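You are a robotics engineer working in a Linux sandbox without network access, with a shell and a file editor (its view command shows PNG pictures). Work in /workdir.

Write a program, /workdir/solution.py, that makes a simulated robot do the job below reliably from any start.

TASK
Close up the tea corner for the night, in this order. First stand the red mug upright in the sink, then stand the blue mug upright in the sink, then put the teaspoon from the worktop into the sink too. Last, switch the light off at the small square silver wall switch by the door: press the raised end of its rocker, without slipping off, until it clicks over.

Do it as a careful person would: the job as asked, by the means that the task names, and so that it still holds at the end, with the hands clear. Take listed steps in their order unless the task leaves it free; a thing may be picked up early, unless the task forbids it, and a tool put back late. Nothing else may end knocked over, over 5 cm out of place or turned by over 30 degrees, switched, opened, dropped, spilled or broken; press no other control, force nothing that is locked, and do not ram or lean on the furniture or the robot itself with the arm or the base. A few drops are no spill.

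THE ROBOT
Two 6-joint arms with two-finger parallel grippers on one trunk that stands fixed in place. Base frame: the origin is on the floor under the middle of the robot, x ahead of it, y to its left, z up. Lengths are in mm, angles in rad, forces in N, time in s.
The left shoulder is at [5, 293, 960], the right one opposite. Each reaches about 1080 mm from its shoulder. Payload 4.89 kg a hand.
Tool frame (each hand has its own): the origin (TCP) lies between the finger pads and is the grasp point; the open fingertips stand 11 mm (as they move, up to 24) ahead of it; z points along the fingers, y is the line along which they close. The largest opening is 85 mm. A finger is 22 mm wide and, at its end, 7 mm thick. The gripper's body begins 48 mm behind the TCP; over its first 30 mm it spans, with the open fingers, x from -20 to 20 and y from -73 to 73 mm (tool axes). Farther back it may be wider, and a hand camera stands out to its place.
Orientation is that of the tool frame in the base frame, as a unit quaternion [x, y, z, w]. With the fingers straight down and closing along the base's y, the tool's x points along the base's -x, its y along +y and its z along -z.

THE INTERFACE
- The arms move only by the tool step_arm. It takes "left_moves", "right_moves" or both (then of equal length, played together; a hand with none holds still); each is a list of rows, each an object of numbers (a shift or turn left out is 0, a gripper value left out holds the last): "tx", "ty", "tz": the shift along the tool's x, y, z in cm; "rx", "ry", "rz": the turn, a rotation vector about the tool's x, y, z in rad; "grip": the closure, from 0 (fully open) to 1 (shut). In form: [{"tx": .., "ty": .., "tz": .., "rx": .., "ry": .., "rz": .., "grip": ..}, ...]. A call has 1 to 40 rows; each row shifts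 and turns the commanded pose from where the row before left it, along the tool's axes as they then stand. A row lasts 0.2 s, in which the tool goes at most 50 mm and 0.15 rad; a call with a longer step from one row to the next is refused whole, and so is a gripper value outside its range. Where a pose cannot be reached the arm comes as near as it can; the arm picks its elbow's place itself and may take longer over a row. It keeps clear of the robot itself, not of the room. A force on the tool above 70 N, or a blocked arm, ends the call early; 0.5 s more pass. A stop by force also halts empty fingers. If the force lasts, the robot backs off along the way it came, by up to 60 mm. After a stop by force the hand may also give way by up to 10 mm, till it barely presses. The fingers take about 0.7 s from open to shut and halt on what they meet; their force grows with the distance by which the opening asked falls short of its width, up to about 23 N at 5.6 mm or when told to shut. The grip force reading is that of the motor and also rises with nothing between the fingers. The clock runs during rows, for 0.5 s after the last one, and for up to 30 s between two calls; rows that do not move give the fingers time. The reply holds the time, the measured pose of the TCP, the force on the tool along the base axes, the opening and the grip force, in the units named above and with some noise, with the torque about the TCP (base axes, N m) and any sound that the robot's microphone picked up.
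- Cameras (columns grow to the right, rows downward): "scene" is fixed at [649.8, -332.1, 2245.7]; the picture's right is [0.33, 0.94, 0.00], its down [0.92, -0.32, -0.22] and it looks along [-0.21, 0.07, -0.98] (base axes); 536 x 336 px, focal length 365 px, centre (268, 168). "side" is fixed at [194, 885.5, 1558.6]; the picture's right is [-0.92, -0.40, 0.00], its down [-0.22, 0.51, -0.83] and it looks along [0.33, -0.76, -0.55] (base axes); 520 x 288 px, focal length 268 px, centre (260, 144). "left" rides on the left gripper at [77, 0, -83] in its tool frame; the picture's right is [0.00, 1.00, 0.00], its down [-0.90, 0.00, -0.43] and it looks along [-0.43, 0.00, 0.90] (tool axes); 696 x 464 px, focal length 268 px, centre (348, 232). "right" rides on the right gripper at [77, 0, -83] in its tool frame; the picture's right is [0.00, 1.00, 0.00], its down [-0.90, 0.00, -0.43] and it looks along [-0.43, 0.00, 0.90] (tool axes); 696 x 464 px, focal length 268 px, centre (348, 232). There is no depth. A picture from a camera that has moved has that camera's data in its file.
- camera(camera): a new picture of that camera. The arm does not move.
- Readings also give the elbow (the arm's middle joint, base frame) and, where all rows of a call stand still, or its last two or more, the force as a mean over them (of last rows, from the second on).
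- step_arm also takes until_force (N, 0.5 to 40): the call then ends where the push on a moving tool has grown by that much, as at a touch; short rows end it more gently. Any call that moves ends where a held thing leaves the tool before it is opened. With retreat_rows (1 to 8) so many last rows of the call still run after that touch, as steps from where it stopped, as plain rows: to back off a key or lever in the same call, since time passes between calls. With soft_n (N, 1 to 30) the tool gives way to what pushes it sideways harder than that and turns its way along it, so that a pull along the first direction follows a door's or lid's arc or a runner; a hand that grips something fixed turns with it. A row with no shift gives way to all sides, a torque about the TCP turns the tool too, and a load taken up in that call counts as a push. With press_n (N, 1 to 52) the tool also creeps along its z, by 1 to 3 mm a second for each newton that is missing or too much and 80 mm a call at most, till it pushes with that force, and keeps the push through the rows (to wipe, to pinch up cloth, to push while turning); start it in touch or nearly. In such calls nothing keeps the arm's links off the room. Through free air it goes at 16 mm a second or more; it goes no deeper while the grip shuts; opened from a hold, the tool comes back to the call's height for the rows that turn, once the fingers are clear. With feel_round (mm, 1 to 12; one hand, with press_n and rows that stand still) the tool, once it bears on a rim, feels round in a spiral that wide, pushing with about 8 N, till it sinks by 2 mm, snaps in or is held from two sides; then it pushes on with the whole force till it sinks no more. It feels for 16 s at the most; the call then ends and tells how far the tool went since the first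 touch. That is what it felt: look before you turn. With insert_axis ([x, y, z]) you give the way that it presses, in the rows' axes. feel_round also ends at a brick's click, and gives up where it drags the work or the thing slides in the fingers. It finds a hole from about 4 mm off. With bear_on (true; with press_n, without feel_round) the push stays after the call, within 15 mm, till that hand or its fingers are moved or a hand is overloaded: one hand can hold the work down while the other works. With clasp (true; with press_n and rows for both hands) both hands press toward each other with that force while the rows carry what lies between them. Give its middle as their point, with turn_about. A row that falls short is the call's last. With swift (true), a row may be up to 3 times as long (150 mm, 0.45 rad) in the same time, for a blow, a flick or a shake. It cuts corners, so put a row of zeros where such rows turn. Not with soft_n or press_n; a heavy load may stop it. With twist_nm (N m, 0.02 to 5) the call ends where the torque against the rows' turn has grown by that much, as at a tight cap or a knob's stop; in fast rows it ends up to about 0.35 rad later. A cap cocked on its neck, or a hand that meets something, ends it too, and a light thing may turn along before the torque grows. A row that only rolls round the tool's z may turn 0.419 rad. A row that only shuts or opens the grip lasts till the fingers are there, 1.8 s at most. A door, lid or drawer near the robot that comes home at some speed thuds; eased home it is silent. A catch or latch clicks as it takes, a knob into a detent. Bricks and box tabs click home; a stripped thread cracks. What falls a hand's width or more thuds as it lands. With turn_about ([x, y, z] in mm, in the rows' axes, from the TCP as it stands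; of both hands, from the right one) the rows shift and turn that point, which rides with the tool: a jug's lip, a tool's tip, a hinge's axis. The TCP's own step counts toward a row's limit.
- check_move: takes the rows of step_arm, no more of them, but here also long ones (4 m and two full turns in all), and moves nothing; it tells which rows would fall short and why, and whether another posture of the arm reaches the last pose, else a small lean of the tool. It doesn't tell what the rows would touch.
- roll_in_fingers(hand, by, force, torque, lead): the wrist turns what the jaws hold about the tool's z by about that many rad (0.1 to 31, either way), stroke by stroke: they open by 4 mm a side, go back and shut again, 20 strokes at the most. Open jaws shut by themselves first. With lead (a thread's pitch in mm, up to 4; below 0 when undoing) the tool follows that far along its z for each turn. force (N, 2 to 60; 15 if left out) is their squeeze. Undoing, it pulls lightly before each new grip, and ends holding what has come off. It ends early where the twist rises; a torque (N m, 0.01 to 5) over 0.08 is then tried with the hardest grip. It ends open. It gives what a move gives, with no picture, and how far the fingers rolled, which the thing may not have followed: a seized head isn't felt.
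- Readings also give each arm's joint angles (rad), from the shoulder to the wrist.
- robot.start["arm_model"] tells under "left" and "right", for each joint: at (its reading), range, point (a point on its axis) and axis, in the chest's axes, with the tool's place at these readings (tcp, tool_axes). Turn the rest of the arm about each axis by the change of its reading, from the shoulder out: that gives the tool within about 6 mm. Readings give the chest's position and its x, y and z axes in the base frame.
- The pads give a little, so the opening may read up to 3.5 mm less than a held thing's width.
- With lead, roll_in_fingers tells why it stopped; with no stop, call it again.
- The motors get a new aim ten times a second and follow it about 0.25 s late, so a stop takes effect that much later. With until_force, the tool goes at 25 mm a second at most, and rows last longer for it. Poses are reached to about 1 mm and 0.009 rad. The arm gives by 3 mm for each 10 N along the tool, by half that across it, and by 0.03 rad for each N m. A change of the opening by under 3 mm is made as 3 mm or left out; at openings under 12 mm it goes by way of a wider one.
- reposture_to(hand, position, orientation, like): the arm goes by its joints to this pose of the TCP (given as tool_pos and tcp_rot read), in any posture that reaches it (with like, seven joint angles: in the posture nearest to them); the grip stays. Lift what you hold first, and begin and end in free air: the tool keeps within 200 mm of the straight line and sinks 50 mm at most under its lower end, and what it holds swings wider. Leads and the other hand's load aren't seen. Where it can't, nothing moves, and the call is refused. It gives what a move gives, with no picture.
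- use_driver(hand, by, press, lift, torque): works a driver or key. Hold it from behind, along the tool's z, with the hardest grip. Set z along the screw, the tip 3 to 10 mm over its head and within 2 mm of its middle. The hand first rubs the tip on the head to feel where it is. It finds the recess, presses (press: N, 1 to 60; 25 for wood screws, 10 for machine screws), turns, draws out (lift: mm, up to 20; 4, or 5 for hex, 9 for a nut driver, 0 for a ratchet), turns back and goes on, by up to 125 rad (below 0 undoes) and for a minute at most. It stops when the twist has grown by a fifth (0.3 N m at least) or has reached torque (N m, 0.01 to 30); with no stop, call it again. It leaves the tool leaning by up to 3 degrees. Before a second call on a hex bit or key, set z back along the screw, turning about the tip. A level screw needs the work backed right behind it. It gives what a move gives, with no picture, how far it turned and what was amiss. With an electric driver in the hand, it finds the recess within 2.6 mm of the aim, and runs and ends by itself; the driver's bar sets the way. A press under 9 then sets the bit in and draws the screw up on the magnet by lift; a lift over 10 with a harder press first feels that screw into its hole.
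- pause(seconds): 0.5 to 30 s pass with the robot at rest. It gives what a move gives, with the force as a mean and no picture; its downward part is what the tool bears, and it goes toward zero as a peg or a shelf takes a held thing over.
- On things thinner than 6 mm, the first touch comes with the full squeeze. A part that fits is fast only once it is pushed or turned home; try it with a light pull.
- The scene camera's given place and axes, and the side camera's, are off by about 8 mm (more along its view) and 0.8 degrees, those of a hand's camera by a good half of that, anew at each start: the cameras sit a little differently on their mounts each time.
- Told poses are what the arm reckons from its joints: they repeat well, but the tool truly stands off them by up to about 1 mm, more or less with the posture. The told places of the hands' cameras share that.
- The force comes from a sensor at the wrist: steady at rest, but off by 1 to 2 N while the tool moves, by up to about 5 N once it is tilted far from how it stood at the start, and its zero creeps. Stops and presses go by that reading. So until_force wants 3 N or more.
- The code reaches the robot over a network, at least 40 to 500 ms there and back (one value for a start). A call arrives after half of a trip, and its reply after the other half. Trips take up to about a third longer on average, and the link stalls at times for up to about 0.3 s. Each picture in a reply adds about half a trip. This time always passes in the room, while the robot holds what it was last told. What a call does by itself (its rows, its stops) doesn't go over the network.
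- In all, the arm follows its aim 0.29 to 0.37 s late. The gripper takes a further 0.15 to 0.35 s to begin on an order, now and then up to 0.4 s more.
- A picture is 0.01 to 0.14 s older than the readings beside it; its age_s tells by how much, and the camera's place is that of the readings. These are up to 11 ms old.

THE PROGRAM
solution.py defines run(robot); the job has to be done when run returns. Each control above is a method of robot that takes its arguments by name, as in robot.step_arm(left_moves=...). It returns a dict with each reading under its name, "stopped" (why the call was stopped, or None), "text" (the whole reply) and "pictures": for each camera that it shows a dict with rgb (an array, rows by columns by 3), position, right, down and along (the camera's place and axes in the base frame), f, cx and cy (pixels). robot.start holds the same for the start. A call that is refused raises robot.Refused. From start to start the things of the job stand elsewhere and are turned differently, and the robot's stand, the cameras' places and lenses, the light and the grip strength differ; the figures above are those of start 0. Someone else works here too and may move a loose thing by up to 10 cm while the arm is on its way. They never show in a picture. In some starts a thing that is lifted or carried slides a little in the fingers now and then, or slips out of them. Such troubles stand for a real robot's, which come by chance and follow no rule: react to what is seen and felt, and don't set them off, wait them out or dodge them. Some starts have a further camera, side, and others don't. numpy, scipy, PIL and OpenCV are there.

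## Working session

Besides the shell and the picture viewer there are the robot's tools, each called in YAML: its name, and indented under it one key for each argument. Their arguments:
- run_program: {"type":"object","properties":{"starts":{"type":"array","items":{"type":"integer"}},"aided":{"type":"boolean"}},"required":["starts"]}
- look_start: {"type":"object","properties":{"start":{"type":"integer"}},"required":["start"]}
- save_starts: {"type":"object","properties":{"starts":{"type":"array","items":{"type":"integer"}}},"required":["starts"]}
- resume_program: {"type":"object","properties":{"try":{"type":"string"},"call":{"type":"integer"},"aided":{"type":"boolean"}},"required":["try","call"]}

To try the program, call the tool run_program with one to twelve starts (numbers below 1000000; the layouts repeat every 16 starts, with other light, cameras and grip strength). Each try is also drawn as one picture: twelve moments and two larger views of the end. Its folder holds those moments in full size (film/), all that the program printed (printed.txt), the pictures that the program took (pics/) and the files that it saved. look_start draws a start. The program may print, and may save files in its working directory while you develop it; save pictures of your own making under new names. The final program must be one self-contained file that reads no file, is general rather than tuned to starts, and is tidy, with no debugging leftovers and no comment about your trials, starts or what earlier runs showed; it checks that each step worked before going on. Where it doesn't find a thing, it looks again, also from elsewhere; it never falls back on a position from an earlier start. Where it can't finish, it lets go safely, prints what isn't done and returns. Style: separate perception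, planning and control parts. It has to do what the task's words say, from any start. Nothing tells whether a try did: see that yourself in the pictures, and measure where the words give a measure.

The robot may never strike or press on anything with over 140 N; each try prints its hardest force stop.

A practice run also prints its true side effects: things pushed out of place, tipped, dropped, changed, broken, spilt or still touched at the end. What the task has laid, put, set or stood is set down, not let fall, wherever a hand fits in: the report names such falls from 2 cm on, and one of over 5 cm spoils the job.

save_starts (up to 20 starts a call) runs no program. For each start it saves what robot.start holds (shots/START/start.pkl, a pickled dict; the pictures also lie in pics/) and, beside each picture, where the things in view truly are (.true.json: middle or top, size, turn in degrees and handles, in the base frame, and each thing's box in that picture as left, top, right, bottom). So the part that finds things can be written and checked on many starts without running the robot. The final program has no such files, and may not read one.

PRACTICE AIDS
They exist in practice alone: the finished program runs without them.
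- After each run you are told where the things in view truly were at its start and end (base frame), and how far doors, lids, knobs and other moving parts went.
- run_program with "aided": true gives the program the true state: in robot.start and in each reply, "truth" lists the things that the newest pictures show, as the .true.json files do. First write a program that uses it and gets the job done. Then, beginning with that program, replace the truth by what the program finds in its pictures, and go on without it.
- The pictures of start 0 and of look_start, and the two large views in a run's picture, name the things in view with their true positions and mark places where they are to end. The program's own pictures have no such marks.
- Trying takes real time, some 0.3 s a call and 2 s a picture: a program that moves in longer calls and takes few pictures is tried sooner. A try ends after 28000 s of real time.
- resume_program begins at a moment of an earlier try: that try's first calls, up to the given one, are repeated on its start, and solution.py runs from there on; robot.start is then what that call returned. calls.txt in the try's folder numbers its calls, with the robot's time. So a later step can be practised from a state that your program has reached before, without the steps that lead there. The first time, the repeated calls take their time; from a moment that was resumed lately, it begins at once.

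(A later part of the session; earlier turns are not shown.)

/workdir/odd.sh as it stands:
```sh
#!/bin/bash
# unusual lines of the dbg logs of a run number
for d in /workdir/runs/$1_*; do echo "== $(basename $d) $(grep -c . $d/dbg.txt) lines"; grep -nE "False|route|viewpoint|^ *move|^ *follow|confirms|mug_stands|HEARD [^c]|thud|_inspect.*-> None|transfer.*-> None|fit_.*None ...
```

run_program:
  starts: [4,10,15,7,12,5]
  aided: true

```text
start 4: the program ran to its end; ended at 250 s after 128 calls; force stops 0; side effects: none; picture: runs/017_start4/film.png
truly, at the start (base frame, mm): mug middle [517.0, 363.0, 957.0], turned 164.0 degrees; sink bowl inside top [761.0, -205.0, 740.0], turned -90.0 degrees; mug middle [879.0, 123.0, 957.0], turned 103.0 degrees; teaspoon middle [498.0, 89.0, 917.0], turned 68.0 degrees; door light switch rocker middle [560.0, -936.0, 1243.0], turned to 7.0 degrees (shut -7.0, open 7.0)
truly, at the end (base frame, mm): mug middle [671.0, -305.0, 787.0], turned 93.0 degrees; sink bowl inside top [761.0, -205.0, 740.0], turned -90.0 degrees; mug middle [670.0, -175.0, 787.0], turned 23.0 degrees; teaspoon middle [754.0, -81.0, 747.0], turned -180.0 degrees; door light switch rocker middle [560.0, -936.0, 1243.0], turned to -7.0 degrees (shut -7.0, open 7.0)
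truly, parts that move: door light switch rocker turns from -7 (shut) to 7 (open) degrees: 7 at the start, -7 to 7 on the way, -7 at the end; kettle lid turns from 0 (shut) to 82 (open) degrees: -0 at the start, -0 to -0 on the way, -0 at the end; kettle switch turns from 0 (shut) to 14 (open) degrees: 0 at the start, 0 to 0 on the way, 0 at the end; tap spout turns from 0 (shut) to 60 (open) degrees: 0 at the start, 0 to 0 on the way, 0 at the end; tap lever turns from 0 (shut) to 40 (open) degrees: 0 at the start, 0 to 0 on the way, 0 at the end; top tea counter drawer slides from 0 (shut) to 475 (open) mm: 0 at the start, 0 to 0 on the way, 0 at the end; second tea counter drawer slides from 0 (shut) to 475 (open) mm: 0 at the start, 0 to 0 on the way, 0 at the end; right tea counter sink cupboard door turns from 0 (shut) to 94 (open) degrees: 0 at the start, 0 to 0 on the way, 0 at the end
Both mugs stand in the sink, the teaspoon lies in it, and the light is off.

start 10: the program ran to its end; ended at 235 s after 129 calls; force stops 0; side effects: none; picture: runs/017_start10/film.png
truly, at the start (base frame, mm): mug middle [672.0, 178.0, 957.0], turned -6.0 degrees; sink bowl inside top [811.0, -155.0, 740.0], turned -90.0 degrees; mug middle [931.0, 183.0, 957.0], turned -143.0 degrees; teaspoon middle [659.0, 290.0, 917.0], turned 1.0 degrees; door light switch rocker middle [610.0, -886.0, 1243.0], turned to 7.0 degrees (shut -7.0, open 7.0)
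truly, at the end (base frame, mm): mug middle [709.0, -266.0, 787.0], turned -129.0 degrees; sink bowl inside top [811.0, -155.0, 740.0], turned -90.0 degrees; mug middle [711.0, -143.0, 787.0], turned -134.0 degrees; teaspoon middle [842.0, -32.0, 747.0], turned -1.0 degrees; door light switch rocker middle [610.0, -886.0, 1243.0], turned to -7.0 degrees (shut -7.0, open 7.0)
truly, parts that move: door light switch rocker turns from -7 (shut) to 7 (open) degrees: 7 at the start, -7 to 7 on the way, -7 at the end; kettle lid turns from 0 (shut) to 82 (open) degrees: -0 at the start, -0 to -0 on the way, -0 at the end; kettle switch turns from 0 (shut) to 14 (open) degrees: 0 at the start, 0 to 0 on the way, 0 at the end; tap spout turns from 0 (shut) to 60 (open) degrees: 0 at the start, 0 to 0 on the way, 0 at the end; tap lever turns from 0 (shut) to 40 (open) degrees: 0 at the start, 0 to 0 on the way, 0 at the end; top tea counter drawer slides from 0 (shut) to 475 (open) mm: 0 at the start, 0 to 0 on the way, 0 at the end; second tea counter drawer slides from 0 (shut) to 475 (open) mm: 0 at the start, 0 to 0 on the way, 0 at the end; right tea counter sink cupboard door turns from 0 (shut) to 94 (open) degrees: 0 at the start, 0 to 0 on the way, 0 at the end
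Both mugs stand in the sink, the teaspoon lies in it, and the light is off.

start 15: the program ran to its end; ended at 195 s after 105 calls; force stops 0; side effects: none; picture: runs/017_start15/film.png
truly, at the start (base frame, mm): mug middle [587.0, 179.0, 957.0], turned -113.0 degrees; sink bowl inside top [761.0, -155.0, 740.0], turned -90.0 degrees; mug middle [894.0, 180.0, 957.0], turned -170.0 degrees; teaspoon middle [688.0, 247.0, 917.0], turned 89.0 degrees; door light switch rocker middle [560.0, -886.0, 1243.0], turned to 7.0 degrees (shut -7.0, open 7.0)
truly, at the end (base frame, mm): mug middle [681.0, -267.0, 787.0], turned -128.0 degrees; sink bowl inside top [761.0, -155.0, 740.0], turned -90.0 degrees; mug middle [678.0, -134.0, 787.0], turned 63.0 degrees; teaspoon middle [749.0, -31.0, 747.0], turned -180.0 degrees; door light switch rocker middle [560.0, -886.0, 1243.0], turned to -7.0 degrees (shut -7.0, open 7.0)
truly, parts that move: door light switch rocker turns from -7 (shut) to 7 (open) degrees: 7 at the start, -7 to 7 on the way, -7 at the end; kettle lid turns from 0 (shut) to 82 (open) degrees: -0 at the start, -0 to -0 on the way, -0 at the end; kettle switch turns from 0 (shut) to 14 (open) degrees: 0 at the start, 0 to 0 on the way, 0 at the end; tap spout turns from 0 (shut) to 60 (open) degrees: 0 at the start, 0 to 0 on the way, 0 at the end; tap lever turns from 0 (shut) to 40 (open) degrees: 0 at the start, 0 to 0 on the way, 0 at the end; top tea counter drawer slides from 0 (shut) to 475 (open) mm: 0 at the start, 0 to 0 on the way, 0 at the end; second tea counter drawer slides from 0 (shut) to 475 (open) mm: 0 at the start, 0 to 0 on the way, 0 at the end; left tea counter sink cupboard door turns from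 0 (shut) to 94 (open) degrees: 0 at the start, 0 to 0 on the way, 0 at the end
Both mugs stand in the sink, the teaspoon lies in it, and the light is off.

start 7: the program ran to its end; ended at 200 s after 116 calls; force stops 0; side effects: none; picture: runs/017_start7/film.png
truly, at the start (base frame, mm): mug middle [627.0, 266.0, 957.0], turned -128.0 degrees; sink bowl inside top [811.0, -105.0, 740.0], turned -90.0 degrees; mug middle [811.0, 242.0, 957.0], turned -7.0 degrees; teaspoon middle [698.0, 420.0, 917.0], turned -100.0 degrees; door light switch rocker middle [610.0, -836.0, 1243.0], turned to 7.0 degrees (shut -7.0, open 7.0)
truly, at the end (base frame, mm): mug middle [734.0, -216.0, 787.0], turned -124.0 degrees; sink bowl inside top [811.0, -105.0, 740.0], turned -90.0 degrees; mug middle [711.0, -93.0, 787.0], turned -126.0 degrees; teaspoon middle [782.0, -43.0, 747.0], turned 80.0 degrees; door light switch rocker middle [610.0, -836.0, 1243.0], turned to -7.0 degrees (shut -7.0, open 7.0)
truly, parts that move: door light switch rocker turns from -7 (shut) to 7 (open) degrees: 7 at the start, -7 to 7 on the way, -7 at the end; kettle lid turns from 0 (shut) to 82 (open) degrees: -0 at the start, -0 to -0 on the way, -0 at the end; kettle switch turns from 0 (shut) to 14 (open) degrees: 0 at the start, 0 to 0.1 on the way, -0 at the end; tap spout turns from 0 (shut) to 60 (open) degrees: 0 at the start, 0 to 0 on the way, 0 at the end; tap lever turns from 0 (shut) to 40 (open) degrees: 0 at the start, 0 to 0 on the way, 0 at the end; top tea counter drawer slides from 0 (shut) to 475 (open) mm: 0 at the start, 0 to 0 on the way, 0 at the end; second tea counter drawer slides from 0 (shut) to 475 (open) mm: 0 at the start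, 0 to 0 on the way, 0 at the end; third tea counter drawer slides from 0 (shut) to 475 (open) mm: 0 at the start, 0 to 0 on the way, 0 at the end
Both mugs stand in the sink, the teaspoon lies in it, and the light is off.

start 12: the program ran to its end; ended at 224 s after 113 calls; force stops 0; side effects: none; picture: runs/017_start12/film.png
truly, at the start (base frame, mm): mug middle [542.0, 128.0, 957.0], turned -55.0 degrees; sink bowl inside top [811.0, -205.0, 740.0], turned -90.0 degrees; mug middle [885.0, 173.0, 957.0], turned 164.0 degrees; teaspoon middle [646.0, 464.0, 917.0], turned 156.0 degrees; door light switch rocker middle [610.0, -936.0, 1243.0], turned to 7.0 degrees (shut -7.0, open 7.0)
truly, at the end (base frame, mm): mug middle [709.0, -294.0, 787.0], turned -139.0 degrees; sink bowl inside top [811.0, -205.0, 740.0], turned -90.0 degrees; mug middle [788.0, -112.0, 787.0], turned 146.0 degrees; teaspoon middle [725.0, -180.0, 747.0], turned 59.0 degrees; door light switch rocker middle [610.0, -936.0, 1243.0], turned to -7.0 degrees (shut -7.0, open 7.0)
truly, parts that move: door light switch rocker turns from -7 (shut) to 7 (open) degrees: 7 at the start, -7 to 7 on the way, -7 at the end; kettle lid turns from 0 (shut) to 82 (open) degrees: -0 at the start, -0 to -0 on the way, -0 at the end; kettle switch turns from 0 (shut) to 14 (open) degrees: 0 at the start, 0 to 0 on the way, 0 at the end; tap spout turns from 0 (shut) to 60 (open) degrees: 0 at the start, 0 to 0 on the way, 0 at the end; tap lever turns from 0 (shut) to 40 (open) degrees: 0 at the start, 0 to 0 on the way, 0 at the end; top tea counter drawer slides from 0 (shut) to 475 (open) mm: 0 at the start, 0 to 0 on the way, 0 at the end; second tea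 counter drawer slides from 0 (shut) to 475 (open) mm: 0 at the start, 0 to 0 on the way, 0 at the end; left tea counter sink cupboard door turns from 0 (shut) to 94 (open) degrees: 0 at the start, 0 to 0 on the way, 0 at the end
Both mugs stand in the sink, the teaspoon lies in it, and the light is off.

start 5: the program ran to its end; ended at 276 s after 137 calls; force stops 0; side effects: none; picture: runs/017_start5/film.png
truly, at the start (base frame, mm): mug middle [547.0, 215.0, 957.0], turned 76.0 degrees; sink bowl inside top [811.0, -155.0, 740.0], turned -90.0 degrees; mug middle [942.0, 176.0, 957.0], turned 73.0 degrees; teaspoon middle [549.0, 388.0, 917.0], turned 156.0 degrees; door light switch rocker middle [610.0, -886.0, 1243.0], turned to 7.0 degrees (shut -7.0, open 7.0)
truly, at the end (base frame, mm): mug middle [738.0, -258.0, 787.0], turned -22.0 degrees; sink bowl inside top [811.0, -155.0, 740.0], turned -90.0 degrees; mug middle [737.0, -137.0, 787.0], turned -21.0 degrees; teaspoon middle [802.0, -30.0, 747.0], turned 160.0 degrees; door light switch rocker middle [610.0, -886.0, 1243.0], turned to -7.0 degrees (shut -7.0, open 7.0)
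truly, parts that move: door light switch rocker turns from -7 (shut) to 7 (open) degrees: 7 at the start, -7 to 7 on the way, -7 at the end; kettle lid turns from 0 (shut) to 82 (open) degrees: -0 at the start, -0 to -0 on the way, -0 at the end; kettle switch turns from 0 (shut) to 14 (open) degrees: 0 at the start, 0 to 0 on the way, 0 at the end; tap spout turns from 0 (shut) to 60 (open) degrees: 0 at the start, 0 to 0 on the way, 0 at the end; tap lever turns from 0 (shut) to 40 (open) degrees: 0 at the start, 0 to 0 on the way, 0 at the end; top tea counter drawer slides from 0 (shut) to 475 (open) mm: 0 at the start, 0 to 0 on the way, 0 at the end; right tea counter sink cupboard door turns from 0 (shut) to 94 (open) degrees: 0 at the start, 0 to 0 on the way, 0 at the end; second tea counter drawer slides from 0 (shut) to 475 (open) mm: 0 at the start, 0 to 0 on the way, 0 at the end
Both mugs stand in the sink, the teaspoon lies in it, and the light is off.
```

```bash
cd /workdir; ./odd.sh 017;  for s in 4 10 15 12 5 7; do echo "-- $s"; sed -n '/SIM put/,$p' runs/017_start$s/dbg.txt | grep -E "^transfer|_take|_set_down" | head -6; done
```

```text
== 017_start10 86 lines
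32:SIM put ['put', 'blue', 228, 350, 0.95] True
== 017_start12 74 lines
46:SIM put ['put', 'spoon', -105, 660] True
== 017_start15 80 lines
11:_reach red -> False | [ 606.4  226.7 1053. ] o40.0 f[-0.3 -0.3  0.9]
28:transfer blue -> None 
29:SIM put ['put', 'blue', 235, 375, 0.95] None
30: transfer blue -> None 
33:transfer blue -> None 
34:SIM put ['put', 'blue', 235, 375, 0.95] None
35: transfer blue -> None 
38:transfer blue -> None 
39:SIM put ['put', 'blue', 235, 375, 0.95] None
== 017_start4 86 lines
32:SIM put ['put', 'blue', 208, 353] True
== 017_start5 93 lines
10:_reach red -> False | [ 520.6  225.7 1053.7] o40.5 f[ 0.5 -0.8  0.8]
52:SIM put ['put', 'spoon', 130, 350] True
== 017_start7 80 lines
11:_reach red -> False | [ 659.3  307.8 1054.1] o39.6 f[ 0.4 -0.6 -0.8]
52:SIM put ['put', 'spoon', -75, 590] True
-- 4
transfer blue -> T([ 986.1  117.6 1005.6    0.6] lean 0.95 -> [ 714.4  111.1 1005.6    0.3]) 
_take blue -> True | [ 986.8  118.7 1006.4] o11.2 f[0.9 0.7 0.2]
 _set_down blue -> True | [ 713.9  110.  1006.3] o32.4 f[2.1 2.6 0.9]
transfer blue -> T([734.8 164.  993.6  -0.9] lean 0.00 -> [ 683.3 -199.   823.6   -2.1]) 
_take blue -> True | [733.6 164.4 993.9] o6.4 f[-1.4  0.4  2. ]
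 _set_down blue -> True | [ 683.3 -200.   825.3] o32.0 f[ 0.3  0.1 -0.1]
-- 10
transfer blue -> T([1018.4  215.8 1005.4    0.7] lean 0.95 -> [ 803.6  225.9 1005.4   -0. ]) 
_take blue -> True | [1018.7  215.1 1006.9] o10.0 f[0.4 0.9 3.3]
 _set_down blue -> True | [ 802.7  225.3 1008.7] o31.4 f[ 1.2 -1.6  1.3]
transfer blue -> T([843.4 209.1 993.4  -1. ] lean 0.00 -> [ 744.7 -103.7  823.4   -0.7]) 
_take blue -> True | [842.8 209.2 993.8] o6.3 f[0.2 0.6 1.7]
 _set_down blue -> True | [ 744.7 -103.9  825.4] o31.8 f[0.1 0.1 0.5]
-- 15
transfer blue -> None 
transfer blue -> None 
transfer blue -> T([884.9 205.2 993.1   0.8] lean 0.20 -> [ 705.9 -144.5  823.1   -1.4]) 
_take blue -> True | [885.1 206.9 993.4] o6.8 f[-0.9 -0.5  0.9]
 _set_down blue -> True | [ 705.6 -142.7  823.7] o32.4 f[ 0.3 -0.3  0.4]
transfer spoon -> T([687.1 229.2 934.6  -1.6] lean 0.00 -> [766.5 -31.7 764.6  -0. ]) 
-- 12
transfer spoon -> T([702.7 451.3 936.9   0.3] lean -0.20 -> [ 725.7 -176.   766.9   -2.1]) 
_take spoon -> True | [706.1 452.2 937.4] o6.0 f[ 0.9 -1.  -0.1]
 _set_down spoon -> True | [ 726.4 -177.2  767. ] o20.0 f[0.1 1.1 0.8]
-- 5
transfer spoon -> T([938.5 194.8 937.2   0. ] lean 0.55 -> [709.7 193.9 937.2   0. ]) 
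_take spoon -> True | [939.6 195.1 937. ] o6.8 f[ 0.3 -0.3 -0.6]
 _set_down spoon -> True | [709.2 194.4 937.1] o20.0 f[ 0.  -1.  -0.2]
transfer spoon -> T([721.1 193.9 935.   -0. ] lean 0.00 -> [815.6 -35.9 765.   -0.3]) 
_take spoon -> True | [721.1 193.1 935.1] o7.6 f[-0.7  0.1  0.6]
 _set_down spoon -> True | [816.7 -35.8 764.8] o20.0 f[ 0.  -0.7  0.1]
-- 7
transfer spoon -> T([728.9 474.7 936.9   1.1] lean 0.20 -> [784.4 -26.6 766.9  -1.7]) 
_take spoon -> True | [727.6 472.3 937.8] o6.4 f[ 1.4  0.2 -0.7]
 _set_down spoon -> True | [784.5 -26.6 767.7] o20.0 f[ 1.1  0.  -0.4]
```

```bash
cd /workdir && wc -l parts/* && cat build.sh odd.sh rd.sh
```

```text
  163 parts/a_head.py
  110 parts/b1_views.py
   70 parts/b2_camera.py
  292 parts/b3_room.py
   61 parts/b4_switch.py
  356 parts/c_planning.py
   86 parts/d_control.py
  344 parts/e_job.py
   89 parts/x_aided.py
   42 parts/z_debug.py
   15 parts/z_probe.py
   46 parts/z_sim.py
 1674 total
#!/bin/bash
# ./build.sh            final program;   ./build.sh z_debug [more parts]   with development wrappers appended
cd /workdir
python - "$@" <<'P'
import glob,re,sys
s='\n\n\n'.join(open(f).read().strip('\n') for f in sorted(glob.glob('parts/[a-e]*.py'))+['parts/%s.py'%a for a in sys.argv[1:]])+'\n'
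open('solution.py','w').write(s);compile(s,'solution.py','exec');print(len(s.splitlines()),'lines')
P
#!/bin/bash
# unusual lines of the dbg logs of a run number
for d in /workdir/runs/$1_*; do echo "== $(basename $d) $(grep -c . $d/dbg.txt) lines"; grep -nE "False|route|viewpoint|^ *move|^ *follow|confirms|mug_stands|HEARD [^c]|thud|_inspect.*-> None|transfer.*-> None|fit_.*None|kettle -> None|SIM" $d/dbg.txt | cut -c1-190; done
export OMP_NUM_THREADS=1 OPENBLAS_NUM_THREADS=1; cd /workdir; (timeout 570 python tdisp.py "range(0,8)" $1 $2 > o1.txt 2>&1 &  timeout 570 python tdisp.py "range(8,16)" $1 $2 > o2.txt 2>&1; wait); cat o1.txt o2.txt | grep -v ^layout; grep -h ^layout o1.txt o2.txt | awk '{n+=$3;t+=$5} END {print NR,"layouts",n,"cases",t,"s"}'
```

```bash
cd /workdir && cat parts/a_head.py parts/c_planning.py
```

```text
"""Close up the tea corner: red mug, blue mug and teaspoon into the sink, then the light off.

Lengths are in mm, angles in rad, forces in N. A tool pose is (x, y, z, yaw, lean): the fingers
point straight down at lean 0 and tip towards the direction yaw as lean grows.
"""
from dataclasses import dataclass, field
from functools import partial

import cv2
import numpy as np
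from scipy.optimize import least_squares, minimize
from scipy.spatial.transform import Rotation

# ======================================================================================
# Shapes of the things (where they stand is measured in every run)
# ======================================================================================

FULL_OPENING, HALF_PAD = 85.0, 11.0
MUG_RADIUS, MUG_HEIGHT, MUG_WALL = 39.0, 95.0, 4.5
MUG_HANDLE = np.array([(45, 80), (58, 81), (69, 72), (73, 56), (69, 39), (58, 27), (45, 22)], float)
SPOON_LENGTH, SPOON_HEIGHT, SPOON_BOWL_AT = 140.0, 14.0, 47.0
KETTLE_RADIUS, KETTLE_HEIGHT, KETTLE_HANDLE_REACH = 89.0, 240.0, 140.0
# Base, body, spout, handle and switch: how far out, turn from the handle, radius, height.
KETTLE_PARTS = [(0, 0, KETTLE_RADIUS, 28), (0, 0, 80, 110), (0, 0, 73, KETTLE_HEIGHT), (72, np.pi, 28, KETTLE_HEIGHT),
                (90, 0, 22, 225), (122, 0, 24, 220), (100, -np.pi / 3, 24, 50)]
PLATE = 43.0                      # half the side of the switch's plate
ROCKER = (21.2, 28.0, 0.8, 6.4)   # half width, half height, how far its ends stand out, its thickness

# The counter's frame: origin at worktop height over the middle of the bowl, x towards the wall.
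WORKTOP = (-320.0, 300.0, -372.0, 830.0)
FLANGE = (-225.0, 275.0, -269.5, 269.5)
BOWL_MOUTH = (183.0, 229.0)
BOWL_FLOOR = (173.0, 218.0)
BOWL_DEPTH = 170.0
DRAIN = (22.0, 0.0, 45.0)
TAP = [(230, 0, 0), (230, 0, 250), (200, 0, 315), (135, 0, 342), (70, 0, 315), (38, 0, 250), (37, 0, 210)]
TAP_LEVER = [(228, -66, 40), (234, -66, 155)]
LEDGE = [(228, -200, 3), (228, 195, 3)]   # behind the bowl, where the plug is kept
SHELF_FRONT, SHELF_UNDERSIDE, BACK_WALL = 80.0, 620.0, 315.0
SHELF_BRACKETS = (-80.0, 585.0)


# ======================================================================================
# Geometry
# ======================================================================================

UP = np.array([0.0, 0.0, 1.0])


def wrap(angle):
    return (angle + np.pi) % (2 * np.pi) - np.pi


def heading(angle):
    """Level unit vector(s) in the direction of angle."""
    angle = np.asarray(angle, float)
    return np.stack([np.cos(angle), np.sin(angle), np.zeros_like(angle)], -1)


def circle(radius, count=24):
    return radius * heading(np.linspace(0, 2 * np.pi, count, endpoint=False))


def grid(*values):
    """All combinations of the values, one to a row."""
    return np.stack(np.meshgrid(*values, indexing="ij"), -1).reshape(-1, len(values))


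def tool_axes(pose):
    """Rotation matrix (columns: tool x, y, z) of one pose or of an array of poses."""
    pose = np.asarray(pose, float)
    ahead, side = heading(pose[..., 3]), heading(pose[..., 3] + np.pi / 2)
    cos, sin = np.cos(pose[..., 4:5]), np.sin(pose[..., 4:5])
    return np.stack([-ahead * cos - UP * sin, side, ahead * sin - UP * cos], -1)


def make_pose(position, yaw, lean=0.0):
    return np.array([*position, yaw, lean], float)


def raised(pose, height):
    return pose + np.array([0.0, 0.0, height, 0.0, 0.0])


def tip_reach(opening):
    """How far the fingertips stand ahead of the TCP at this opening."""
    return float(np.interp(opening, (0, 25, 45, 65, 85), (24.0, 23.5, 21.5, 17.5, 11.0)))


@dataclass
class Counter:
    """The counter's frame within the base frame."""
    origin: np.ndarray
    yaw: float

    @property
    def axes(self):
        return np.stack([heading(self.yaw), heading(self.yaw + np.pi / 2), UP], -1)

    @property
    def top(self):
        return self.origin[2]

    @property
    def floor(self):
        return self.origin[2] - BOWL_DEPTH

    def to_base(self, points):
        return np.asarray(points, float) @ self.axes.T + self.origin

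    def to_local(self, points):
        return (np.asarray(points, float) - self.origin) @ self.axes

    def in_bowl(self, point):
        x, y, z = self.to_local(point)
        return abs(x) < BOWL_MOUTH[0] and abs(y) < BOWL_MOUTH[1] and z < -BOWL_DEPTH / 2


@dataclass
class Thing:
    """A loose thing: the middle of its foot, and the direction of its handle (spoon: its bowl)."""
    kind: str
    foot: np.ndarray
    yaw: float

    def is_near(self, other, distance):
        """Whether another sighting puts the thing at about the same place, turned about alike."""
        turn = 0.0 if self.yaw is None or other.yaw is None else wrap(self.yaw - other.yaw)
        return np.linalg.norm(self.foot - other.foot) < distance and abs(turn) < 0.3

    def posts(self):
        """Upright cylinders (foot, radius, height) that enclose a mug or the kettle."""
        if self.kind == "kettle":
            return [(self.foot + out * heading(self.yaw + turn), radius, height)
                    for out, turn, radius, height in KETTLE_PARTS]
        if self.kind == "spoon":
            return []
        if self.yaw is None:
            return [(self.foot, MUG_RADIUS, MUG_HEIGHT), (self.foot, 77, MUG_HEIGHT - 8)]
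        return [(self.foot, MUG_RADIUS, MUG_HEIGHT), (self.foot + 60 * heading(self.yaw), 17, MUG_HEIGHT - 8)]

    def outline(self):
        """Points on the thing's surface, in the base frame."""
        if self.kind == "spoon":
            along = np.linspace(-SPOON_LENGTH / 2, SPOON_LENGTH / 2, 8)[:, None] * heading(self.yaw)
            bowl = SPOON_BOWL_AT * heading(self.yaw) + 15 * heading(self.yaw + np.array([-1, 1]) * np.pi / 2)
            return self.foot + np.vstack([along, bowl])
        ring = MUG_RADIUS * heading(np.linspace(0, 2 * np.pi, 12, endpoint=False))
        handle = (MUG_HANDLE[1::2, :1] + 5) * heading(self.yaw) + MUG_HANDLE[1::2, 1:] * UP
        return self.foot + np.vstack([ring, ring + MUG_HEIGHT * UP, handle])


@dataclass
class Switch:
    """The middle of the rocker's face, and its tilt: above zero when the upper end is raised."""
    middle: np.ndarray
    tilt: float
    counter: Counter

    @property
    def axes(self):
        """Across the rocker, out of its face, and up along it."""
        return self.counter.axes @ Rotation.from_rotvec((-self.tilt, 0, 0)).as_matrix()
# ======================================================================================
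# Planning
# ======================================================================================

ROOMY = 28.0          # more clearance than this earns a plan nothing
LEAST_CLEARANCE = 6.0
TIGHTEST_GRASP = 2.0  # clearance that will do where a thing can be taken in no other way
CARRY_GAP = 35.0      # between a carried thing and the worktop
SET_DOWN_GAP = 30.0   # the last stretch of setting down is done by touch
OPENINGS = {"mug": 40.0, "spoon": 28.0}
SPOON_GRIPS = (-15.0, -45.0, 10.0)   # along the spoon from its middle, the best first
LEANS = np.array([-0.95, -0.75, -0.55, -0.38, -0.2, 0.0, 0.2, 0.38, 0.55, 0.7, 0.82, 0.95])
# The sink fills from its far side, so that the near side stays free for what comes later.
FAVOURITE_SPOTS = {"red": (-90.0, -95.0), "blue": (-90.0, 25.0), "spoon": (-10.0, 130.0)}
KEEP_FREE_FROM = {"red": -35.0, "blue": 75.0, "spoon": np.inf}


class ArmModel:
    """Closed-form kinematics of one arm, in the elbow-up posture that it starts in."""

    def __init__(self, start, side):
        model = start["arm_model"][side]
        points = np.array(model["point"]) + np.array(start["chest position"])
        base, shoulder, _, elbow, wrist1, wrist2, flange = points
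        along = np.array(model["tool_axes"][2])
        inward = np.array(model["axis"][1]) * (-1 if side == "left" else 1)
        self.sign = 1 if side == "left" else -1
        self.base = base
        self.shoulder_offset = (shoulder - base) @ inward
        self.forearm_offset = (wrist1 - base) @ inward
        self.wrist_offset = (wrist2 - base) @ inward
        self.upper_arm = np.linalg.norm(np.cross(elbow - shoulder, inward))
        self.forearm = np.linalg.norm(np.cross(wrist1 - elbow, inward))
        self.wrist_link = np.linalg.norm(np.cross(flange - wrist2, along))
        self.hand_length = (np.array(model["tcp"]) + start["chest position"] - wrist2) @ along
        self.roll_limit = model["range"][6][1]

    def bearing(self, position):
        """Direction of the arm's plane when the wrist is at position."""
        offset = position[..., :2] - self.base[:2]
        distance = np.maximum(np.linalg.norm(offset, axis=-1), self.wrist_offset + 1)
        return np.arctan2(offset[..., 1], offset[..., 0]) + self.sign * np.arcsin(self.wrist_offset / distance)

    def unwind(self, poses):
        """The same poses, with the yaw that lies within the last joint's range."""
        poses = np.array(poses, float)
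        bearing = self.bearing(poses[..., :3] - tool_axes(poses)[..., 2] * self.hand_length)
        poses[..., 3] = bearing + wrap(poses[..., 3] - bearing)
        return poses

    def solve(self, poses):
        """For each pose: spheres round the links, and the slack (mm) to the nearest limit."""
        axes = tool_axes(poses)
        wrist3 = poses[:, :3] - axes[..., 2] * self.hand_length
        bearing = self.bearing(wrist3)
        ahead, inward = heading(bearing), heading(bearing - self.sign * np.pi / 2)
        link = self.sign * np.cross(inward, axes[..., 2])
        link /= np.linalg.norm(link, axis=1, keepdims=True) + 1e-9
        wrist2 = wrist3 - link * self.wrist_link
        wrist1 = wrist2 - inward * (self.wrist_offset - self.forearm_offset)
        out, rise = np.sum((wrist1 - self.base) * ahead, 1), wrist1[:, 2] - self.base[2]
        span = np.hypot(out, rise)
        cos = (self.upper_arm ** 2 + span ** 2 - self.forearm ** 2) / (2 * self.upper_arm * span)
        slope = (np.arctan2(rise, out) + np.arccos(np.clip(cos, -1, 1)))[:, None]
        elbow = self.base + self.upper_arm * (ahead * np.cos(slope) + UP * np.sin(slope))

        bend = np.arccos(np.clip(np.sum(inward * axes[..., 2], 1), -1, 1))
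        roll = np.arctan2(-np.sum(link * axes[..., 1], 1), -np.sum(link * axes[..., 0], 1))
        about = poses[:, 3] - bearing
        roll = about + wrap(-roll - about)
        slack = np.min([self.upper_arm + self.forearm - 6 - span, span - 260, out - 40,
                        200 * (2.35 - bend), 200 * (bend - 0.6),
                        200 * (self.roll_limit - 0.1 - np.abs(roll))], 0)

        centres = [elbow + (wrist1 - elbow) * part for part in np.linspace(0, 1, 9)]
        centres += [elbow + inward * self.shoulder_offset, (wrist1 + wrist2) / 2, wrist2, (wrist2 + wrist3) / 2, wrist3]
        radii = [67] * 9 + [72] + [62] * 4
        return np.stack(centres, 1), np.array(radii, float), slack


def hand_spheres(opening, load=None):
    """Spheres (x, y, z, radius, meant to touch) in the tool frame: the hand and what it carries."""
    tip, half = tip_reach(opening), opening / 2
    spheres = [(0, 0, z, 44, 0) for z in (-108, -140, -175, -205)]
    spheres += [(80, 0, -92, 29, 0), (52, 0, -118, 26, 0)]
    for side in (-1, 1):
        spheres += [(x, side * (half + 4), tip - z, 7, 1) for x in (-5, 5) for z in (7, 24)]
        spheres += [(0, side * (half + 16), tip - 46, 17, 1), (0, side * (36 + half / 2), -50, 19, 0),
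                    (0, side * (48 + half / 6), -70, 20, 0), (0, side * 20, -72, 26, 0)]
    if load is not None:
        spheres += [(*point, 0, 1) for point in load]
    return np.array(spheres, float)


@dataclass
class Scene:
    """What the arms have to keep clear of."""
    counter: Counter
    things: dict = field(default_factory=dict)

    def _rods_and_posts(self, skip):
        """Rods (from, to, radius) and upright posts (foot, radius, height), in the base frame."""
        place = self.counter.to_base
        rods = [(place(a), place(b), radius) for chain, radius in ((TAP, 15), (TAP_LEVER, 15), (LEDGE, 32))
                for a, b in zip(chain, chain[1:])]
        rods += [(place((BACK_WALL, y, 460)), place((130, y, SHELF_UNDERSIDE)), 15) for y in SHELF_BRACKETS]
        posts = []
        for name, thing in self.things.items():
            if name == skip:
                continue
            posts += thing.posts()
            if thing.kind == "spoon":
                middle, half = thing.foot + 2 * UP, 60 * heading(thing.yaw)
                rods.append((middle - half, middle + half, SPOON_HEIGHT - 2))
        return rods, posts

    def distance(self, points, skip=None):
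        """Distance of each point from the furniture and from the loose things other than skip."""
        x, y, z = np.moveaxis(self.counter.to_local(points), -1, 0)
        corner = 40.0
        half = [np.interp(z, (-BOWL_DEPTH, 0), (BOWL_FLOOR[k], BOWL_MOUTH[k] - 3)) - corner for k in (0, 1)]
        dx, dy = np.abs(x) - half[0], np.abs(y) - half[1]
        inside = corner - np.hypot(np.maximum(dx, 0), np.maximum(dy, 0)) - np.minimum(np.maximum(dx, dy), 0)
        beside = np.max([inside, WORKTOP[0] - 40 - x, WORKTOP[2] - y], 0)
        nearest = self._off_corner(beside, z - 3)
        nearest = np.minimum(nearest, np.where(inside > 0, z + BOWL_DEPTH, np.inf))
        nearest = np.minimum(nearest, self._off_corner(SHELF_FRONT - x, SHELF_UNDERSIDE - z))
        nearest = np.minimum(nearest, BACK_WALL - x)
        rods, posts = self._rods_and_posts(skip)
        for a, b, radius in rods:
            offset = points - a
            part = np.clip(offset @ (b - a) / np.dot(b - a, b - a), 0, 1)
            offset = offset - part[..., None] * (b - a)
            nearest = np.minimum(nearest, np.sqrt(np.einsum("...k,...k", offset, offset)) - radius)
        for foot, radius, height in posts:
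            aside = np.hypot(points[..., 0] - foot[0], points[..., 1] - foot[1]) - radius
            nearest = np.minimum(nearest, self._off_corner(aside, points[..., 2] - foot[2] - height))
        return nearest

    @staticmethod
    def _off_corner(a, b):
        """Signed distance from the region where both a and b are negative."""
        return np.hypot(np.maximum(a, 0), np.maximum(b, 0)) + np.minimum(np.maximum(a, b), 0)


def hover(grasp):
    """The pose over a grasp for a last look; higher and drawn back where the lean brings the camera down."""
    pose = raised(grasp, 60)
    pose[..., :3] += np.maximum(0, grasp[..., 4:] - 0.55) * (70 * UP - 60 * heading(grasp[..., 3]))
    return pose


def mug_grasps(mug):
    """Pinches of the wall at the rim, each with its cost and a key shared by those that carry alike.

    The more the fingers lean, the longer the arc of wall between them, so the less deep they go.
    """
    for lean in LEANS:
        sin, cos = abs(np.sin(lean)), np.cos(lean)
        depth = np.interp(abs(lean), (0.4, 0.95), (11, -1))
        front, rear = tip_reach(0) * sin + HALF_PAD * cos, (depth * sin + HALF_PAD) / cos
        radius = (MUG_RADIUS + np.sqrt((MUG_RADIUS - MUG_WALL) ** 2 - (front + rear) ** 2 / 4)) / 2
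        for off_handle, side in grid(np.radians(np.arange(54, 307, 6)), (-1, 1)):
            around = mug.yaw + off_handle
            yaw = around + side * np.pi / 2
            position = (mug.foot + radius * heading(around) + (MUG_HEIGHT - depth) * UP
                        - np.sign(lean) * (front - rear) / 2 * heading(yaw))
            yield make_pose(position, yaw, lean), 3 * abs(np.sin(off_handle)) + 40 * abs(lean), (lean, side)


def spoon_grasps(spoon):
    """Pinches of the handle with the fingertips just over the surface, listed like a mug's."""
    for lean, along, turn in grid(LEANS, SPOON_GRIPS, (0, np.pi)):
        height = tip_reach(0) * np.cos(lean) + HALF_PAD * abs(np.sin(lean)) + 1.5
        position = (spoon.foot + along * heading(spoon.yaw) + height * UP
                    - np.tan(lean) * (height - 8) * heading(spoon.yaw + turn))
        cost = 70 * abs(lean) + 0.8 * abs(along - SPOON_GRIPS[0])
        yield make_pose(position, spoon.yaw + turn, lean), cost, (lean, along, turn)


@dataclass
class Transfer:
    """Where to take a thing, the way down to its place, and its outline and foot in the tool frame."""
    grasp: np.ndarray
    descent: list
    place: np.ndarray
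    load: np.ndarray
    foot: np.ndarray

    def follow(self, planned, seen):
        """Shifts the grasp from where the thing was planned with to where it is now seen."""
        turn = wrap(seen.yaw - planned.yaw) if seen.kind == "spoon" else 0.0
        offset = Rotation.from_rotvec(turn * UP).apply(self.grasp[:3] - planned.foot)
        self.grasp = make_pose(seen.foot + offset, self.grasp[3] + turn, self.grasp[4])

    def foot_at(self, pose):
        """Where the foot of the held thing is at a pose of the hand."""
        return pose[:3] + tool_axes(pose) @ self.foot


class Planner:
    """Chooses grasps, places and routes for one arm."""

    def __init__(self, arm, scene):
        self.arm, self.scene = arm, scene

    def clearance(self, poses, spheres, skip=None):
        """Least gap to the room at each pose, or the joints' slack where that is the tighter."""
        poses = np.atleast_2d(poses)
        links, link_radii, slack = self.arm.solve(poses)
        result = np.where(slack < 0, slack, LEAST_CLEARANCE + 2 * slack)
        fit = slack >= 0
        hand = poses[fit, None, :3] + np.einsum("nij,kj->nki", tool_axes(poses[fit]), spheres[:, :3])
        gaps = self.scene.distance(np.concatenate([hand, links[fit]], 1), skip)
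        result[fit] = np.minimum(result[fit], np.min(gaps - np.r_[spheres[:, 3], link_radii], 1))
        return result

    def route(self, start, goal, spheres, skip=None):
        """Waypoints of a short, clear way from start to goal, or None."""
        ends = self.clearance(np.array([start, goal]), spheres, skip)
        if ends[1] < 0:
            return None
        needed, wanted = min(LEAST_CLEARANCE, ends.min() - 2), min(ROOMY, ends.min())
        best, best_cost = None, np.inf
        for length, way in sorted(self._ways(start, goal), key=lambda option: option[0]):
            if length >= best_cost:
                break
            gaps = self.clearance(subdivide(way, 15.0, 0.08), spheres, skip)
            cost = length + 25 * max(0, wanted - gaps.min()) + 1.0 * np.sum(np.maximum(0, ROOMY - gaps))
            if gaps.min() >= needed and cost < best_cost:
                best, best_cost = way[1:], cost
        return best

    def _ways(self, start, goal):
        """Candidate ways with their lengths: straight, or up and over, drawn back or round the front."""
        front = np.r_[-self.scene.counter.axes[:, 0], 0, 0]
        ways = [[start, goal]]
        for rise in (0, 45, 100, 170, 260):
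            for pull in (0, 50, 130):
                a, b = (self._drawn_back(pose, pull, max(start[2], goal[2]) + rise) for pose in (start, goal))
                ways += [[start, a, goal], [start, b, goal], [start, a, b, goal]]
                for detour in (90, 200):
                    for turn in (a, (a + b) / 2, b):
                        ways.append([start, a, np.r_[(a[:3] + b[:3]) / 2, turn[3:]] + detour * front, b, goal])
        return [(np.linalg.norm(np.diff(way, axis=0)[:, :3], axis=1).sum() + len(way), np.array(way)) for way in ways]

    def _drawn_back(self, pose, pull, height):
        towards = self.arm.base[:2] - pose[:2]
        return np.r_[pose[:2] + pull * towards / np.linalg.norm(towards), height, pose[3:]]

    def viewpoint(self, target, distance, yaw, lean=0.0):
        """A clear pose whose fingers point at target from about distance, near that yaw and lean."""
        options = grid((1.0, 0.85, 1.15), np.arange(-1.5, 1.51, 0.25), np.arange(-0.7, 0.91, 0.1))
        poses = np.c_[np.zeros((len(options), 3)), yaw + options[:, 1], options[:, 2]]
        poses[:, :3] = target - tool_axes(poses)[..., 2] * distance * options[:, :1]
        poses = self.arm.unwind(poses)
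        costs = np.abs(options - (1.0, 0.0, lean)) @ (8.0, 1.0, 8.0)
        costs[self.clearance(poses, hand_spheres(85)) < ROOMY] = np.inf
        return poses[np.argmin(costs)] if np.isfinite(costs.min()) else None

    def eased(self, pose):
        """The pose, turned no further than it takes for the open hand to be clear there, or None."""
        turns = np.array(sorted(np.arange(-0.5, 0.51, 0.05), key=abs))
        poses = pose + np.outer(turns, (0, 0, 0, 1, 0))
        clear = poses[self.clearance(poses, hand_spheres(FULL_OPENING)) >= ROOMY]
        return clear[0] if len(clear) else None

    def transfer(self, name, failed=()):
        """The best way to take a thing and set it down, or None; grasps that have failed come last.

        Where no grasp within reach also fits into the sink, the place is a roomier one on the worktop.
        """
        thing = self.scene.things[name]
        grasps, costs, families = zip(*(mug_grasps if thing.kind == "mug" else spoon_grasps)(thing))
        grasps = self.arm.unwind(grasps)
        approach = [hover(grasps), raised(grasps, SET_DOWN_GAP)]
        costs = costs + self._approach_cost(grasps, approach, hand_spheres(OPENINGS[thing.kind]), name, TIGHTEST_GRASP)
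        for grasp in failed:
            costs += 60 * (np.linalg.norm((grasps - grasp) / (25, 25, 25, 0.4, 0.25), axis=1) < 1)
        for in_sink in (True, False):
            best, best_cost, tried = None, np.inf, []
            for index in np.argsort(costs):
                if costs[index] >= best_cost:
                    break
                if tried.count(families[index]) < 2:
                    tried.append(families[index])
                    transfer, cost = self._placement(name, grasps[index], in_sink)
                    if costs[index] + cost < best_cost:
                        best, best_cost = transfer, costs[index] + cost
            if best is not None:
                return best
        return None

    def _approach_cost(self, poses, approach, spheres, skip, least=LEAST_CLEARANCE):
        """Cost of coming down to each pose by way of approach: zero with room, infinite with none."""
        gap = self.clearance(poses, spheres[spheres[:, 4] == 0], skip)
        for stage in reversed(approach):
            fit = gap >= least
            gap[fit] = np.minimum(gap[fit], self.clearance(stage[fit], spheres, skip))
        twist = np.abs(poses[:, 3] - self.arm.bearing(poses[:, :3]))
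        costs = np.maximum(0, ROOMY - gap) ** 2 / 8 + 100 * (gap < LEAST_CLEARANCE) + 1.5 * twist
        return np.where(gap >= least, costs, np.inf)

    def _descent(self, place, from_above_sink):
        """Waypoints down to just over place; into the sink they slant in from the worktop's side."""
        aside = np.r_[self.scene.counter.axes[:, 1], 0, 0]
        stages = [(BOWL_DEPTH + CARRY_GAP, 55), (160, 28), (115, 0)] * from_above_sink + [(70, 0), (SET_DOWN_GAP, 0)]
        return [raised(place, height) + shift * aside for height, shift in stages]

    def _spots(self, name, in_sink):
        """Spots (counter frame) for a thing's foot in the sink or on the worktop, with their costs."""
        if in_sink:
            spots = grid(np.arange(-110, 111, 20), np.arange(-155, 146, 20), [-BOWL_DEPTH])
            spots = spots[np.linalg.norm(spots[:, :2] - DRAIN[:2], axis=1) > DRAIN[2]]
            return spots, 0.15 * np.linalg.norm(spots[:, :2] - FAVOURITE_SPOTS[name], axis=1)
        spots = grid(np.arange(WORKTOP[0] + 90, 0, 25), np.arange(FLANGE[3] + 80, WORKTOP[3] - 80, 25), [0.0])
        room = np.min([np.linalg.norm(spots - self.scene.counter.to_local(other.foot), axis=1)
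                       - 70 * (other.kind == "kettle") for other in self.scene.things.values()], 0)
        return spots[room > 130], (0.1 * spots[:, 1] - 0.5 * np.minimum(room, 220))[room > 130] + 80

    def _placement(self, name, grasp, in_sink):
        """The best transfer of a thing that is taken at grasp, and the cost of setting it down."""
        thing, counter = self.scene.things[name], self.scene.counter
        axes = tool_axes(grasp)
        load, foot = (thing.outline() - grasp[:3]) @ axes, (thing.foot - grasp[:3]) @ axes
        spots, spot_costs = self._spots(name, in_sink)
        spot, yaws = grid(np.arange(len(spots)), np.arange(0, 2 * np.pi, np.pi / 9)).T
        poses = np.c_[counter.to_base(spots[spot.astype(int)]), yaws, np.full(len(yaws), grasp[4])]
        poses[:, :3] -= tool_axes(poses) @ foot
        poses = self.arm.unwind(poses)
        costs = spot_costs[spot.astype(int)] + 1.5 * np.abs(poses[:, 3] - grasp[3])

        fit = self.arm.solve(poses)[2] > 0
        if in_sink:
            lying = counter.to_local(poses[:, None, :3] + np.einsum("nij,kj->nki", tool_axes(poses), load))
            on_drain = np.linalg.norm(lying[..., :2] - DRAIN[:2], axis=2) < DRAIN[2] + 6
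            fit &= ~np.any(on_drain & (lying[..., 2] < 5 - BOWL_DEPTH), 1)
            costs += 0.7 * np.maximum(0, lying[..., 1].max(1) - KEEP_FREE_FROM[name])
        if not fit.any():
            return None, np.inf
        poses, enters = poses[fit], in_sink and not counter.in_bowl(thing.foot)
        spheres = hand_spheres(OPENINGS[thing.kind], load)
        costs = costs[fit] + self._approach_cost(poses, self._descent(poses, enters), spheres, name)
        place = poses[np.argmin(costs)]
        return Transfer(grasp, self._descent(place, enters), place, load, foot), costs.min()


def subdivide(way, step, turn):
    """Poses along the waypoints, at most step and turn apart, both ends included."""
    poses = [np.asarray(way[0], float)[None]]
    for a, b in zip(way, way[1:]):
        count = int(np.ceil(max(np.linalg.norm((b - a)[:3]) / step, np.linalg.norm((b - a)[3:]) / turn)))
        poses.append(a + (b - a) * np.linspace(0, 1, count + 1)[1:, None])
    return np.vstack(poses)
```

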